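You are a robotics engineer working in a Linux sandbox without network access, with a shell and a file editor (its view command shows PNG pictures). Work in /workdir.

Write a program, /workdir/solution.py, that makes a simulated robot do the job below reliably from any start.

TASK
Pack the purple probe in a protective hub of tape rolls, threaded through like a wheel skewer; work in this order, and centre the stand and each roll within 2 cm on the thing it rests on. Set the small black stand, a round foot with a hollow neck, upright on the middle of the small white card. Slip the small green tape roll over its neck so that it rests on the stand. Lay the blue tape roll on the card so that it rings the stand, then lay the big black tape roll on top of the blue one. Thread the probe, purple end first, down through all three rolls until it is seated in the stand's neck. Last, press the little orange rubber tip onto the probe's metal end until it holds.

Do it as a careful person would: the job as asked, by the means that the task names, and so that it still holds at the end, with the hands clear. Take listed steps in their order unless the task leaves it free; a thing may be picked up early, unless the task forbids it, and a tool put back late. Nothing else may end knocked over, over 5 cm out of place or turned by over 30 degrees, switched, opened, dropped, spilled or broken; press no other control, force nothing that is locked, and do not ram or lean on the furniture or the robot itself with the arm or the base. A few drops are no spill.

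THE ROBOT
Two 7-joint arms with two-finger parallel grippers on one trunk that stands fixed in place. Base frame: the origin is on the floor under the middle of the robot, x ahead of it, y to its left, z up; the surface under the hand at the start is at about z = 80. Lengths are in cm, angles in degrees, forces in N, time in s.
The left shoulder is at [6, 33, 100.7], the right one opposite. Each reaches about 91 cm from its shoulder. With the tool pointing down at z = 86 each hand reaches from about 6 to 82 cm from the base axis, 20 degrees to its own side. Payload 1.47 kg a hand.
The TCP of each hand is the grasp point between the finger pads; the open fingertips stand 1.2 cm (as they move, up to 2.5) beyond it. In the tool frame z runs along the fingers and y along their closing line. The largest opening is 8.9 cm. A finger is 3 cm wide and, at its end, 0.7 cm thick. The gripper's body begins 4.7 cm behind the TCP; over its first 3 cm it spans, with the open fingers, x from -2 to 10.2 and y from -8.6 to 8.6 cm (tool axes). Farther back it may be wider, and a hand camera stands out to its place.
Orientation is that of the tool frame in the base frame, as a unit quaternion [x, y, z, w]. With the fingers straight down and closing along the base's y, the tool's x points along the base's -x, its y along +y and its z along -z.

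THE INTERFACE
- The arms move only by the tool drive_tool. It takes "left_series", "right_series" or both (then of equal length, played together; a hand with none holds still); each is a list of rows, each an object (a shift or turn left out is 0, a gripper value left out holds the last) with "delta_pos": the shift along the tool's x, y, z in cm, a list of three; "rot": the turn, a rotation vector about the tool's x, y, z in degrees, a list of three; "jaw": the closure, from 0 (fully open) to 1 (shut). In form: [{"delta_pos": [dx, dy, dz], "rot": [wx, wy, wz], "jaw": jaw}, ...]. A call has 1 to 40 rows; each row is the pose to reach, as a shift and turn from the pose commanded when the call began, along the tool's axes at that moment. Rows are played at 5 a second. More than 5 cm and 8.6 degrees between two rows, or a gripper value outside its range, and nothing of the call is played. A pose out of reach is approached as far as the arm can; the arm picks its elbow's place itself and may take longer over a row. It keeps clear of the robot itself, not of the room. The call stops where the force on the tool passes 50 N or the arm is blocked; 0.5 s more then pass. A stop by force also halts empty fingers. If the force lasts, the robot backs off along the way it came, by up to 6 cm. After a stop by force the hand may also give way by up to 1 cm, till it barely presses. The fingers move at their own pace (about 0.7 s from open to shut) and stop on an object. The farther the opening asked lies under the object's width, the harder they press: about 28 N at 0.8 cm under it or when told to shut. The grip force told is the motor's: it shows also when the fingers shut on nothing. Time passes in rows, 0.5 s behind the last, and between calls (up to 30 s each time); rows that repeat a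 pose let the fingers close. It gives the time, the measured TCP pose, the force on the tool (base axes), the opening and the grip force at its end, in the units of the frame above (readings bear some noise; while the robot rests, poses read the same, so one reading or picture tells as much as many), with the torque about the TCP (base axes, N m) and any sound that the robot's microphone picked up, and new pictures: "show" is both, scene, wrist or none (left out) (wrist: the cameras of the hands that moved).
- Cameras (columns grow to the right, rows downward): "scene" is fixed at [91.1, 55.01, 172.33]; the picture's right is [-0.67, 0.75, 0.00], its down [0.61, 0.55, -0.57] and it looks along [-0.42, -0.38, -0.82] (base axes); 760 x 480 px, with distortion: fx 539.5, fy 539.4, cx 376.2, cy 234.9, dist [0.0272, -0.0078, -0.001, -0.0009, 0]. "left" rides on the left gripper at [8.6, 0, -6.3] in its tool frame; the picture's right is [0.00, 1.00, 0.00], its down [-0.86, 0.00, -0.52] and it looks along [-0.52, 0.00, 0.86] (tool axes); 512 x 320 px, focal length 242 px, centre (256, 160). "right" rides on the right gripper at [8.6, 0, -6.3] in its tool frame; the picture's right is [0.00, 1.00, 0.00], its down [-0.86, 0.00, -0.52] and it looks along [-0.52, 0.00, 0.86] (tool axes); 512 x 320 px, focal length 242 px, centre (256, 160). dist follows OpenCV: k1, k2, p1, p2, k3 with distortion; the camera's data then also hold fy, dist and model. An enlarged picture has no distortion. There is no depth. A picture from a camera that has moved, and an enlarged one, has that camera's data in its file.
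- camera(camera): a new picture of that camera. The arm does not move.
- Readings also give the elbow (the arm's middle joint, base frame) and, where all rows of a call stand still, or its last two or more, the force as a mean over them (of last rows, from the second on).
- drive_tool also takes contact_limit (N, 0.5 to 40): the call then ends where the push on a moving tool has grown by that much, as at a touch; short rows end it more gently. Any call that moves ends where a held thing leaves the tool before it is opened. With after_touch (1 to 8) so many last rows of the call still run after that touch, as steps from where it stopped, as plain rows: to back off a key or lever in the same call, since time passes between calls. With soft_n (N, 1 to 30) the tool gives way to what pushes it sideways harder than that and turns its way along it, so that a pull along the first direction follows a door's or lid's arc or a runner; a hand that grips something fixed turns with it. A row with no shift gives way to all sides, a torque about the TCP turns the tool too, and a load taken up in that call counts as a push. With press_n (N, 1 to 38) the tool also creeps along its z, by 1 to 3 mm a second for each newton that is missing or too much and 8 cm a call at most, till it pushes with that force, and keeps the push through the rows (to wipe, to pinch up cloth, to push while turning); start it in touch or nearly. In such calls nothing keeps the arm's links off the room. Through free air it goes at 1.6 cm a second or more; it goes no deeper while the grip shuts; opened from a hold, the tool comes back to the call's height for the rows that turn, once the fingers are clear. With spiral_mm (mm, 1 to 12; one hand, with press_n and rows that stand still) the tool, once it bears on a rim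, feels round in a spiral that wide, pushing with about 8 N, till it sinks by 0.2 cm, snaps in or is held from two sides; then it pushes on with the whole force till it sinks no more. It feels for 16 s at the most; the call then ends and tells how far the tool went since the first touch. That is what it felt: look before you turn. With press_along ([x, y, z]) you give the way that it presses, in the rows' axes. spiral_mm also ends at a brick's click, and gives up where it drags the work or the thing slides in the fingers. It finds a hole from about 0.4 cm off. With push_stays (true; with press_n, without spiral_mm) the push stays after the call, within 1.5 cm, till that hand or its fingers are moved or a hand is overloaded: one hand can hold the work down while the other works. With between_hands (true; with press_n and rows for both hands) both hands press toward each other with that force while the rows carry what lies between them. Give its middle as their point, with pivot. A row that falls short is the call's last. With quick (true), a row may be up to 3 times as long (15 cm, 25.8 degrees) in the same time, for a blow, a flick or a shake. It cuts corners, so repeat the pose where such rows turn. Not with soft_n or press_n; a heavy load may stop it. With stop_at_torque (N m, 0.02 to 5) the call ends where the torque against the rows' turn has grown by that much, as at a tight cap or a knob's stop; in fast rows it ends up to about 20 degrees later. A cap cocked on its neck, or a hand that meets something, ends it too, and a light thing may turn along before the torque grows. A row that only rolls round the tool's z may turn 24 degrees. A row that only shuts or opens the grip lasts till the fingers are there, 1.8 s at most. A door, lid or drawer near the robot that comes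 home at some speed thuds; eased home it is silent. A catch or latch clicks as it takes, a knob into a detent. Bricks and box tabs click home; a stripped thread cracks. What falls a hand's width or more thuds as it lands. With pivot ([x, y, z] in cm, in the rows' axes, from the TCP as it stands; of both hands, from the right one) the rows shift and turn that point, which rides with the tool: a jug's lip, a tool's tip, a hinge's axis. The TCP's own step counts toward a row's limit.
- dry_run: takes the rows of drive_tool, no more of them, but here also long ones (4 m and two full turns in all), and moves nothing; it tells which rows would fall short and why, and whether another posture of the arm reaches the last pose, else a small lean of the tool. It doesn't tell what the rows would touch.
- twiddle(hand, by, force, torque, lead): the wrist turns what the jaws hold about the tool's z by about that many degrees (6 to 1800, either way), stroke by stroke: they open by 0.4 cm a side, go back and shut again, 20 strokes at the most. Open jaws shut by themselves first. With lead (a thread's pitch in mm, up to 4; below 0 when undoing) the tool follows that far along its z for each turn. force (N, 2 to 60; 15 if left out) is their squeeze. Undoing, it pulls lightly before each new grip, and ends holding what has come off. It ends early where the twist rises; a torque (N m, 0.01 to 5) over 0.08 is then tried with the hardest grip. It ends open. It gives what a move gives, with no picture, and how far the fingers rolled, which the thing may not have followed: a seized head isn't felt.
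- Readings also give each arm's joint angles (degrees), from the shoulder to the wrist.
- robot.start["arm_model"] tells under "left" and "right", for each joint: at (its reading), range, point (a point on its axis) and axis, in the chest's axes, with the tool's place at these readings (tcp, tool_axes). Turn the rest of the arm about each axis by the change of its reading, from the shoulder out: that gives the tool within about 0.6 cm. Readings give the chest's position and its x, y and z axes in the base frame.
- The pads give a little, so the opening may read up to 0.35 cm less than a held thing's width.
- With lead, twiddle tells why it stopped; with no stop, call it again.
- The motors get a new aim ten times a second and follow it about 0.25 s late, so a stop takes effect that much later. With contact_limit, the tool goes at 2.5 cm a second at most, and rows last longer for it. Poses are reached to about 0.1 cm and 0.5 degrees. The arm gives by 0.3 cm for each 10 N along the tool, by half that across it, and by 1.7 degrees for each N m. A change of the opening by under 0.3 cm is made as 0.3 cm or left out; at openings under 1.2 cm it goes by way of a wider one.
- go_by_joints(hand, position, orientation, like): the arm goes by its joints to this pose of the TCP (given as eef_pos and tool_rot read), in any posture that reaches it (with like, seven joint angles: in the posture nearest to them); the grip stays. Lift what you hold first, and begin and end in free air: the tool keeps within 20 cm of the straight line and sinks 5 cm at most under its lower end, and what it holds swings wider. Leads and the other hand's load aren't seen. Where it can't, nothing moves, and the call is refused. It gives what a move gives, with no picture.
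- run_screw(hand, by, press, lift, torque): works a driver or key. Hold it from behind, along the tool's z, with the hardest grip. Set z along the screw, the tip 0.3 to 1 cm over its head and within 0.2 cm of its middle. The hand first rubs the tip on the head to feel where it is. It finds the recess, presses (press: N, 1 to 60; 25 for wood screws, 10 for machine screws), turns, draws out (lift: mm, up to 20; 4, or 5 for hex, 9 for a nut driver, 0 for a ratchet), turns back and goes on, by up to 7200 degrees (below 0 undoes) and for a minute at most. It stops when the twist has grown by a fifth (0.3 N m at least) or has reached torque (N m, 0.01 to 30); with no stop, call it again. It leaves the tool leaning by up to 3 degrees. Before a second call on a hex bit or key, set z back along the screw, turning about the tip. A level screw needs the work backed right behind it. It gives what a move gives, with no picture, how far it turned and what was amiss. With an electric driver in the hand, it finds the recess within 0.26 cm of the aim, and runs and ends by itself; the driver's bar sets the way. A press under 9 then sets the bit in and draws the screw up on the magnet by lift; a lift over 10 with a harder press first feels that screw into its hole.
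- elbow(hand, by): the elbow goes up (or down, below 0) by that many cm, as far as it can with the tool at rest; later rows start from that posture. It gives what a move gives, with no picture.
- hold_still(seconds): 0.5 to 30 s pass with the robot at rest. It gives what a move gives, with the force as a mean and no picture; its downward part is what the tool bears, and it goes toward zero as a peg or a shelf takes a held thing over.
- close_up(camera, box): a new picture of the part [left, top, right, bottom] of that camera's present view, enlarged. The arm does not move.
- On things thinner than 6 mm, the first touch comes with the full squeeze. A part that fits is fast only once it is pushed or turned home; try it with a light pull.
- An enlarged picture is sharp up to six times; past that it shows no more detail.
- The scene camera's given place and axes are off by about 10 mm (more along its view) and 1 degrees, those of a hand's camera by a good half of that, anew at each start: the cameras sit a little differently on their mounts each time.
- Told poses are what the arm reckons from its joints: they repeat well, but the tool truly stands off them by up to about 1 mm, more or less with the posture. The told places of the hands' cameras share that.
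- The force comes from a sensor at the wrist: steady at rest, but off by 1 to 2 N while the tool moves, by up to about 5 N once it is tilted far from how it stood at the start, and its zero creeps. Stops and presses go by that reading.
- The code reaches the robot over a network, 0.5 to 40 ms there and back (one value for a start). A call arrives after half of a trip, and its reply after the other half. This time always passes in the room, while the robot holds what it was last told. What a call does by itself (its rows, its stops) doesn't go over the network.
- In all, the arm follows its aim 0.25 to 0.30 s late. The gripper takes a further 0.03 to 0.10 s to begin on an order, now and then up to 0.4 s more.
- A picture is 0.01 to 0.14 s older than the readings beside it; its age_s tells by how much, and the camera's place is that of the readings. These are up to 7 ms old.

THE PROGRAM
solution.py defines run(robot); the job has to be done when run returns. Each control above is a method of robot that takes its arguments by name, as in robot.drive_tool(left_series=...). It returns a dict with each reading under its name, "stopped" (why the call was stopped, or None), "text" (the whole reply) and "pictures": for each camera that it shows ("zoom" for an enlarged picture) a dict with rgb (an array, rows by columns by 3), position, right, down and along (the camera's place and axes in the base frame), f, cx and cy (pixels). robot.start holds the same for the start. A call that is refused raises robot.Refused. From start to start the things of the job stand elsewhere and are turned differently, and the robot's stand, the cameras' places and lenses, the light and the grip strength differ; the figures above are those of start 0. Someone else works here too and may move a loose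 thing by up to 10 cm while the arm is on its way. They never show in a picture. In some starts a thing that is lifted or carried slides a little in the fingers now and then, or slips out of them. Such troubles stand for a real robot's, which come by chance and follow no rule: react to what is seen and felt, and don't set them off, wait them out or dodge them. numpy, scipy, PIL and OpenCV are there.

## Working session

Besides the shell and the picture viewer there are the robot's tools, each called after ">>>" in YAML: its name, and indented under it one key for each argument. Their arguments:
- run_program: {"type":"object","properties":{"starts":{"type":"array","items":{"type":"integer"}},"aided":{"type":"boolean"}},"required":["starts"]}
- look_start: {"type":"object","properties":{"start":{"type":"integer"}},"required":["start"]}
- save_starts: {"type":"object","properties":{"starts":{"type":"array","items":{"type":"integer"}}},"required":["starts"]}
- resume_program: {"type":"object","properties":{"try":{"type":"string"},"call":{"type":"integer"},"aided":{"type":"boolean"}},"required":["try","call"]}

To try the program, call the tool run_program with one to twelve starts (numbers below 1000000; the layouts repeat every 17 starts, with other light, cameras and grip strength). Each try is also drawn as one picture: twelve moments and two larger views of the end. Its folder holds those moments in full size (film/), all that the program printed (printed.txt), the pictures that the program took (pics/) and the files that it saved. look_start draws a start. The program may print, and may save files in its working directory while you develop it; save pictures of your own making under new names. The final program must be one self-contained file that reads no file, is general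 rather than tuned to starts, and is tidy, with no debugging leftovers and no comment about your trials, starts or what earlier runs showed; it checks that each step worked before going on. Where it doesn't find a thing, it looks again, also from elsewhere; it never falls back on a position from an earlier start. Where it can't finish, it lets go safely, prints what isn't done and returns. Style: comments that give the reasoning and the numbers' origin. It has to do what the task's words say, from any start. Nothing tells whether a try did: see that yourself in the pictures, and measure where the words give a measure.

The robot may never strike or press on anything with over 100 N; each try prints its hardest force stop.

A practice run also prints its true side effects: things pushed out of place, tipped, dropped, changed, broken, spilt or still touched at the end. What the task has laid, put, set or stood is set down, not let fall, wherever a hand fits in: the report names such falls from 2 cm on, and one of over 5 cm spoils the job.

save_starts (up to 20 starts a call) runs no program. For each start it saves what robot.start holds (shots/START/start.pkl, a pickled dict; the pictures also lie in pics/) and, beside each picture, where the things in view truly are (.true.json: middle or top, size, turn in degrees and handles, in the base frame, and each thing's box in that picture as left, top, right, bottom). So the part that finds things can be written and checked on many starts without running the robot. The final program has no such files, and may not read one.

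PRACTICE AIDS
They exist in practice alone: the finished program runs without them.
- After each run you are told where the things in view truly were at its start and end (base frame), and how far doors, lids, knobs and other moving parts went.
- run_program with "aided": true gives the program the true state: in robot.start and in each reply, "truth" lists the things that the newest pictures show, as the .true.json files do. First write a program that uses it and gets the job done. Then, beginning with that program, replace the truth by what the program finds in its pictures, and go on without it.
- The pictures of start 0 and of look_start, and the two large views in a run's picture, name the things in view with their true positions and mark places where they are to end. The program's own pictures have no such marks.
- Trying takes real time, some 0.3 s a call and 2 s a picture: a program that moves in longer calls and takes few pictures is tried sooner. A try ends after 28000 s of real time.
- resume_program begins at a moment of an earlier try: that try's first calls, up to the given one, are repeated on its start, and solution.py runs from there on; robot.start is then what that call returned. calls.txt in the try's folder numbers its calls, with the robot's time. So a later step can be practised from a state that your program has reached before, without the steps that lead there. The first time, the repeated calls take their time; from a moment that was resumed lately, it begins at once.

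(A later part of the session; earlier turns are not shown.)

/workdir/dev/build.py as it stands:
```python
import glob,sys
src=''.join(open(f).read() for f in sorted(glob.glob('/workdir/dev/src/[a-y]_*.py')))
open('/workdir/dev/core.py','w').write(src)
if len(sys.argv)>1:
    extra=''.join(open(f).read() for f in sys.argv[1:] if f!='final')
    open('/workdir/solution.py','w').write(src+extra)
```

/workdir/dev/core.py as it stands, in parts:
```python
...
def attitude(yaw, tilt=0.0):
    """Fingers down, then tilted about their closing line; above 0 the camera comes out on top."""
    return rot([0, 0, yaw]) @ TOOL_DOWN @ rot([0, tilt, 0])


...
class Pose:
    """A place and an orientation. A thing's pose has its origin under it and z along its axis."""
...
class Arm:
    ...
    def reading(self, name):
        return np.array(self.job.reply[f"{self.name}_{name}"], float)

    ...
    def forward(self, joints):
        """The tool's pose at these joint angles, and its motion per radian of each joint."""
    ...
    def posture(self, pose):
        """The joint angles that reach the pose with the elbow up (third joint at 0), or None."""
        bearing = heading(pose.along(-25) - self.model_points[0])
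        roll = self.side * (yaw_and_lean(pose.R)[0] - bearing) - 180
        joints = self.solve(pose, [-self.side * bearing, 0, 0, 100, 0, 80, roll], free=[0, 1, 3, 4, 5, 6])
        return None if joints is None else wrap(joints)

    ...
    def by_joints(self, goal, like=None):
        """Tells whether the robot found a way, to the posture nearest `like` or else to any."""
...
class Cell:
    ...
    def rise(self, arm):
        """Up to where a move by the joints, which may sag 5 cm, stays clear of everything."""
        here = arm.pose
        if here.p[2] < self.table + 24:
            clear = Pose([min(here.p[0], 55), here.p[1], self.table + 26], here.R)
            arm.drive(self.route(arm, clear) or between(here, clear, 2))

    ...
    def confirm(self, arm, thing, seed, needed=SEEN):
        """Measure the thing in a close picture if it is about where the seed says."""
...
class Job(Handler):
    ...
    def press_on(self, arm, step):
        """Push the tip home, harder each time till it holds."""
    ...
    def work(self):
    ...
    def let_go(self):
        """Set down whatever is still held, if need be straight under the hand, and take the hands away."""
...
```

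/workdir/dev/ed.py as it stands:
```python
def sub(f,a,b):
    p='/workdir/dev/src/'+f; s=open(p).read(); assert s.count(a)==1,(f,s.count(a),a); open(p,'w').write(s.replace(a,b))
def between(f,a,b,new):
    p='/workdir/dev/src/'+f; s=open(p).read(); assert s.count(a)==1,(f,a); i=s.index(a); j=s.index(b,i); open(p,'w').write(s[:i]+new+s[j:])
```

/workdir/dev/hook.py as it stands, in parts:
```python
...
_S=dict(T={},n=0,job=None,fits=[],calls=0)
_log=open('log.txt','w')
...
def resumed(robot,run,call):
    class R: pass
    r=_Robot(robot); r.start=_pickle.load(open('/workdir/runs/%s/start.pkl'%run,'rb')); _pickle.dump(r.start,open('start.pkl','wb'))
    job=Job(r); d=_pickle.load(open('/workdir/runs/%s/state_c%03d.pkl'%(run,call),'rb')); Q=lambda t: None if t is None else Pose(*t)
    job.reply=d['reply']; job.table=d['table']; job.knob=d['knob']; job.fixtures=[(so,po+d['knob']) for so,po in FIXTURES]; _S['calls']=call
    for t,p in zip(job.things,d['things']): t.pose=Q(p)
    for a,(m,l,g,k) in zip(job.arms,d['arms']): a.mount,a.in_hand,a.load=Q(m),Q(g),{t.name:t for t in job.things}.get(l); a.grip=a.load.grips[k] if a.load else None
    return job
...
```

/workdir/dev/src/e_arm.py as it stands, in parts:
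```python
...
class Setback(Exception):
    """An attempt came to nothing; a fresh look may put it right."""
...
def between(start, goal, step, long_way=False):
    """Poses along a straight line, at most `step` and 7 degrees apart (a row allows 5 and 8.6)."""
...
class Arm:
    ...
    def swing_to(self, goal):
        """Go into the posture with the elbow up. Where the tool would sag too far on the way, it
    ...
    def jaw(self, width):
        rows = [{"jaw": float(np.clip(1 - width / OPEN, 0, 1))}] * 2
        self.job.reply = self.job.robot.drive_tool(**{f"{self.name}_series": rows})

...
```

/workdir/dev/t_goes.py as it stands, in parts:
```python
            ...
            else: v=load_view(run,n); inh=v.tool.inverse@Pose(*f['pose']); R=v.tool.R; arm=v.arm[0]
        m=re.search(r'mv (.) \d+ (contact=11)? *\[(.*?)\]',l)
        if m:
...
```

```bash
cd /workdir/runs/041_start117; cut -c1-260 log.txt
```

```text
 490.4 c268 > press_on left 
 490.4 c268 > plan_yaw left 
 490.4 c268    -> 195
 494.5 c269     mv l 11  [ 51.98   1.37 106.04] w 1.56 F [ 0.  -0.1  0.6] J [ 40  31  28  92  96 -78 -64] 
 494.5 c269 REFUSED go_by_joints {'hand': '', 'position': [52.39, 18.73, 106.03], 'orientation': [0.97, 0.13, -0.22, 0.03], 'like': [11.09, 22.14, 0.0, 71.86, 11.32, 108.55, 27.49]} it found no way there; nothing moved
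 494.5 c269 REFUSED go_by_joints {'hand': '', 'position': [51.09, -3.46, 132.73], 'orientation': [0.71, -0.13, 0.49, 0.48], 'like': [39.9, -15.0, 0.0, 110.0, 96.5, 15.0, -63.7]} it found no way there; nothing moved
 494.5 c269 REFUSED go_by_joints {'hand': '', 'position': [52.39, 18.73, 106.03], 'orientation': [0.97, 0.13, -0.22, 0.03], 'like': [11.09, 22.14, 0.0, 71.86, 11.32, 108.55, 27.49]} it found no way there; nothing moved
 494.5 c269 REFUSED go_by_joints {'hand': '', 'position': [52.39, 18.73, 106.03], 'orientation': [0.97, 0.13, -0.22, 0.03]} it found no way there; nothing moved
 494.5 c269 < press_on RAISED Setback('the left arm finds no way')
 494.5 c269 > put_down left
 494.5 c269 REFUSED go_by_joints {'hand': '', 'position': [52.59, -2.31, 106.03], 'orientation': [0.94, 0.25, -0.21, 0.06], 'like': [27.69, 37.09, 0.0, 50.8, 21.88, 105.08, 61.0]} it found no way there; nothing moved
 494.5 c269 REFUSED go_by_joints {'hand': '', 'position': [51.09, -3.46, 132.73], 'orientation': [0.71, -0.13, 0.49, 0.48], 'like': [39.9, -15.0, 0.0, 110.0, 96.5, 15.0, -63.7]} it found no way there; nothing moved
 494.5 c269 REFUSED go_by_joints {'hand': '', 'position': [52.59, -2.31, 106.03], 'orientation': [0.94, 0.25, -0.21, 0.06], 'like': [27.69, 37.09, 0.0, 50.8, 21.88, 105.08, 61.0]} it found no way there; nothing moved
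 494.5 c269 REFUSED go_by_joints {'hand': '', 'position': [52.59, -2.31, 106.03], 'orientation': [0.94, 0.25, -0.21, 0.06]} it found no way there; nothing moved
 494.5 c269 < put_down RAISED Setback('the left arm finds no way')
 504.4 c270     mv l 40 contact=3.0 [51.98  1.33 97.12] w 0.0 F [ 0.  -0.3  0.5] J [ 42  38  25 100  91 -76 -49] stopped in row 37 (left hand): the held thing left the tool; the commanded pose is now the measured 
 505.8 c271     mv l 2  [51.98  1.33 97.12] w 3.48 F [ 0.  -0.1  0.7] J [ 42  38  25 100  91 -76 -49] 
 507.6 c272     mv l 6  [ 51.92   1.3  106.03] w 3.48 F [-0.1 -0.1  0.5] J [ 40  31  27  92  97 -78 -64] 
 511.6 c273     mv l 0  [ 29.99  48.01 107.96] w 3.48 F [0.1 0.4 0.4] J [ -30  -38   -1  132   -1   86 -101] 
```

```bash
cd /workdir/dev; cat > x_res.py <<'EOF'
def run(robot):
    job=resumed(robot,'033_start117',268)
    arm=job.left
    try:
        job.rise(arm); now=arm.reading('joint angles'); here=arm.pose
        goal=Pose([52.39,18.73,106.03],Rotation.from_quat([0.97,0.13,-0.22,0.03]).as_matrix()); J=arm.posture(goal)
        rest=Pose([30,48,108],attitude(110))
        ok=arm.by_joints(rest,arm.posture(rest)); print('park',ok,arm.reading('joint angles'))
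        if not ok:
            for t in (0.25,0.5,0.75,1):
                j=now+t*(np.array([now[0],-15,0,110,now[4],15,now[6]])-now); print(t,arm.by_joints(arm.forward(j)[0],j),arm.reading('joint angles'))
        print('goal',arm.by_joints(goal,J),arm.reading('joint angles'))
    finally:
        job.let_go(); _pickle.dump(_S['fits'],open('fits.pkl','wb')); _log.close()
EOF
python3 build.py hook.py x_res.py
```

```text
(no output)
```

>>> resume_program:
  try: "033_start117"
  call: 268

```text
start 117: the program ran to its end; ended at 519 s after 13 calls; force stops 0; side effects: none; picture: runs/042_start117/film.png
truly, at the start (base frame, cm): probe stand middle [76.4, 7.5, 82.7], turned 11.0 degrees; test log card middle [50.7, 18.1, 80.0], turned 47.0 degrees; insulating tape middle [48.9, 3.0, 80.9], turned 66.0 degrees; masking tape middle [58.4, 36.5, 81.2], turned -29.0 degrees; duct tape middle [59.9, -44.7, 82.4], turned -157.0 degrees; touch probe middle [50.6, -15.0, 80.8], turned -90.0 degrees; probe stand well top [76.4, 7.5, 80.8], turned 11.0 degrees; plus jog button middle [74.2, 32.3, 85.6], slid to -0.0 (shut 0.0, open 0.4); rubber tip middle [68.0, -7.0, 81.1], turned -90.0 degrees; minus jog button middle [74.2, 36.3, 85.6], slid to -0.0 (shut 0.0, open 0.4); stop knob middle [79.3, 29.9, 87.9], slid to 0.0 (shut 0.0, open 0.8); sweep button middle [74.2, 40.7, 85.6], slid to -0.0 (shut 0.0, open 0.4)
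truly, at the end (base frame, cm): probe stand middle [50.9, 18.2, 82.8], turned 27.0 degrees; test log card middle [50.7, 18.1, 80.0], turned 47.0 degrees; masking tape middle [50.8, 18.4, 81.3], turned -29.0 degrees; duct tape middle [50.9, 18.5, 85.0], turned -151.0 degrees; touch probe middle [50.9, 18.3, 87.3], turned -30.0 degrees
truly, parts that move: plus jog button slides from 0 (shut) to 4 (open) mm: -0 at the start, -0 to -0 on the way, -0 at the end; minus jog button slides from 0 (shut) to 4 (open) mm: -0 at the start, -0 to -0 on the way, -0 at the end; stop knob slides from 0 (shut) to 8 (open) mm: 0 at the start, 0 to 0 on the way, 0 at the end; sweep button slides from 0 (shut) to 4 (open) mm: -0 at the start, -0 to -0 on the way, -0 at the end; meter switch turns from 0 (shut) to 60 (open) degrees: 60 at the start, 60 to 60 on the way, 60 at the end; log button slides from 0 (shut) to 4 (open) mm: -0 at the start, -0 to -0 on the way, -0 at the end; tare button slides from 0 (shut) to 4 (open) mm: -0 at the start, -0 to -0 on the way, -0 at the end; turntable turns from 0 (shut) to 90 (open) degrees: 90 at the start, 90 to 90 on the way, 90 at the end
park False [ 39.9  30.7  27.7  92.1  96.5 -77.9 -63.6]
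0.25 True [ 39.3  19.1  21.4  97.   96.  -54.6 -63.2]
0.5 True [ 38.9   8.1  15.  100.4  97.4 -31.8 -64.8]
0.75 True [ 34.3  -3.8  12.2 105.8  97.   -7.8 -63.8]
1 True [ 38.  -15.    1.6 110.   97.2  15.3 -63.6]
goal True [ 11.   22.8  -0.3  70.8  11.8 109.4  27.5]
```

```bash
cd /workdir/dev; grep "mv l" ../runs/042_start117/log.txt | cut -c1-150 | head -8; python3 - <<'EOF'
from ed import *
between('e_arm.py','    def swing_to(self, goal):','    def jaw(self, width):','''    def swing_to(self, goal):
        """Go into the posture with the elbow up. If the robot finds no way there, the hand first
        goes up high, with the forearm level and the wrist straight, in steps that leave it no choice."""
        joints, now = self.posture(goal), self.reading("joint angles")
        if not self.by_joints(goal, joints):
            for via in np.linspace(now, [now[0], -15, 0, 110, now[4], 15, now[6]], 5)[1:]:
                pose = self.forward(via)[0]
                if pose.p[2] > self.job.table + 22:
                    self.by_joints(pose, via)
            if not (self.by_joints(goal, joints) or self.by_joints(goal)):
                raise Setback(f"the {self.name} arm finds no way")

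''')
EOF
cat > x_res.py <<'EOF'
def run(robot):
    job=resumed(robot,'033_start117',268)
    job.survey=lambda: None
    try:
        arm=job.left
        with suppress(Setback): job.press_on(arm,job.steps[-1]); print(job.confirm(arm,job.tip,job.tip.pose))
        job.work()
    finally:
        job.let_go(); _pickle.dump(_S['fits'],open('fits.pkl','wb')); _log.close()
EOF
python3 build.py hook.py x_res.py
```

```text
 493.3 c269     mv l 11  [ 51.93   1.37 106.03] w 1.56 F [0.2 0.  0.4] J [ 40  31  28  92  96 -78 -64] 
 494.6 c270     mv l 0  [ 55.85  -1.04 110.84] w 1.56 F [-0.2 -0.1  0.3] J [ 39  19  21  97  96 -55 -63] 
 495.8 c271     mv l 0  [ 57.23  -3.23 117.22] w 1.56 F [ 0.1 -0.2  0.5] J [ 39   8  15 100  97 -32 -65] 
 497.1 c272     mv l 0  [ 55.63  -4.04 124.68] w 1.51 F [-0.9  0.3 -0.4] J [ 34  -4  12 106  97  -8 -64] 
 498.3 c273     mv l 0  [ 51.1   -3.44 132.75] w 1.56 F [ 0.  -0.5  0.4] J [ 38 -15   2 110  97  15 -64] 
 501.5 c274     mv l 0  [ 52.42  18.78 106.07] w 1.56 F [0.  0.2 0.1] J [ 11  23   0  71  12 109  28] 
 505.5 c275     mv l 14  [52.68 -2.35 86.35] w 1.56 F [0.  0.3 0.3] J [26 38  4 81 20 75 52] 
 509.3 c276     mv l 22 contact=3.0 [52.64 -2.27 83.02] w 1.56 F [0.  0.2 0.7] J [26 41  4 82 20 71 51] stopped in row 16 (left hand): TOUCH; the comm
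```

>>> resume_program:
  try: "033_start117"
  call: 268

```text
start 117: the program ran to its end; ended at 542 s after 37 calls; force stops 0; side effects: none; picture: runs/043_start117/film.png
truly, at the start (base frame, cm): probe stand middle [76.4, 7.5, 82.7], turned 11.0 degrees; test log card middle [50.7, 18.1, 80.0], turned 47.0 degrees; insulating tape middle [48.9, 3.0, 80.9], turned 66.0 degrees; masking tape middle [58.4, 36.5, 81.2], turned -29.0 degrees; duct tape middle [59.9, -44.7, 82.4], turned -157.0 degrees; touch probe middle [50.6, -15.0, 80.8], turned -90.0 degrees; probe stand well top [76.4, 7.5, 80.8], turned 11.0 degrees; plus jog button middle [74.2, 32.3, 85.6], slid to -0.0 (shut 0.0, open 0.4); rubber tip middle [68.0, -7.0, 81.1], turned -90.0 degrees; minus jog button middle [74.2, 36.3, 85.6], slid to -0.0 (shut 0.0, open 0.4); stop knob middle [79.3, 29.9, 87.9], slid to 0.0 (shut 0.0, open 0.8); sweep button middle [74.2, 40.7, 85.6], slid to -0.0 (shut 0.0, open 0.4)
truly, at the end (base frame, cm): probe stand middle [50.9, 18.2, 82.8], turned 27.0 degrees; test log card middle [50.7, 18.1, 80.0], turned 47.0 degrees; masking tape middle [50.8, 18.4, 81.3], turned -29.0 degrees; duct tape middle [50.9, 18.5, 85.0], turned -151.0 degrees; touch probe middle [50.7, 18.3, 87.3], turned -30.0 degrees; rubber tip middle [50.7, 18.3, 93.8], turned 177.0 degrees
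truly, parts that move: plus jog button slides from 0 (shut) to 4 (open) mm: -0 at the start, -0 to -0 on the way, -0 at the end; minus jog button slides from 0 (shut) to 4 (open) mm: -0 at the start, -0 to -0 on the way, -0 at the end; stop knob slides from 0 (shut) to 8 (open) mm: 0 at the start, 0 to 0 on the way, 0 at the end; sweep button slides from 0 (shut) to 4 (open) mm: -0 at the start, -0 to -0 on the way, -0 at the end; meter switch turns from 0 (shut) to 60 (open) degrees: 60 at the start, 60 to 60 on the way, 60 at the end; log button slides from 0 (shut) to 4 (open) mm: -0 at the start, -0 to -0 on the way, -0 at the end; tare button slides from 0 (shut) to 4 (open) mm: -0 at the start, -0 to -0 on the way, -0 at the end; turntable turns from 0 (shut) to 90 (open) degrees: 90 at the start, 90 to 90 on the way, 90 at the end
True
```

```bash
cd /workdir/dev; sed -i 's/contact=11/contact=14/' t_goes.py; python3 build.py hook.py
```

```text
(no output)
```

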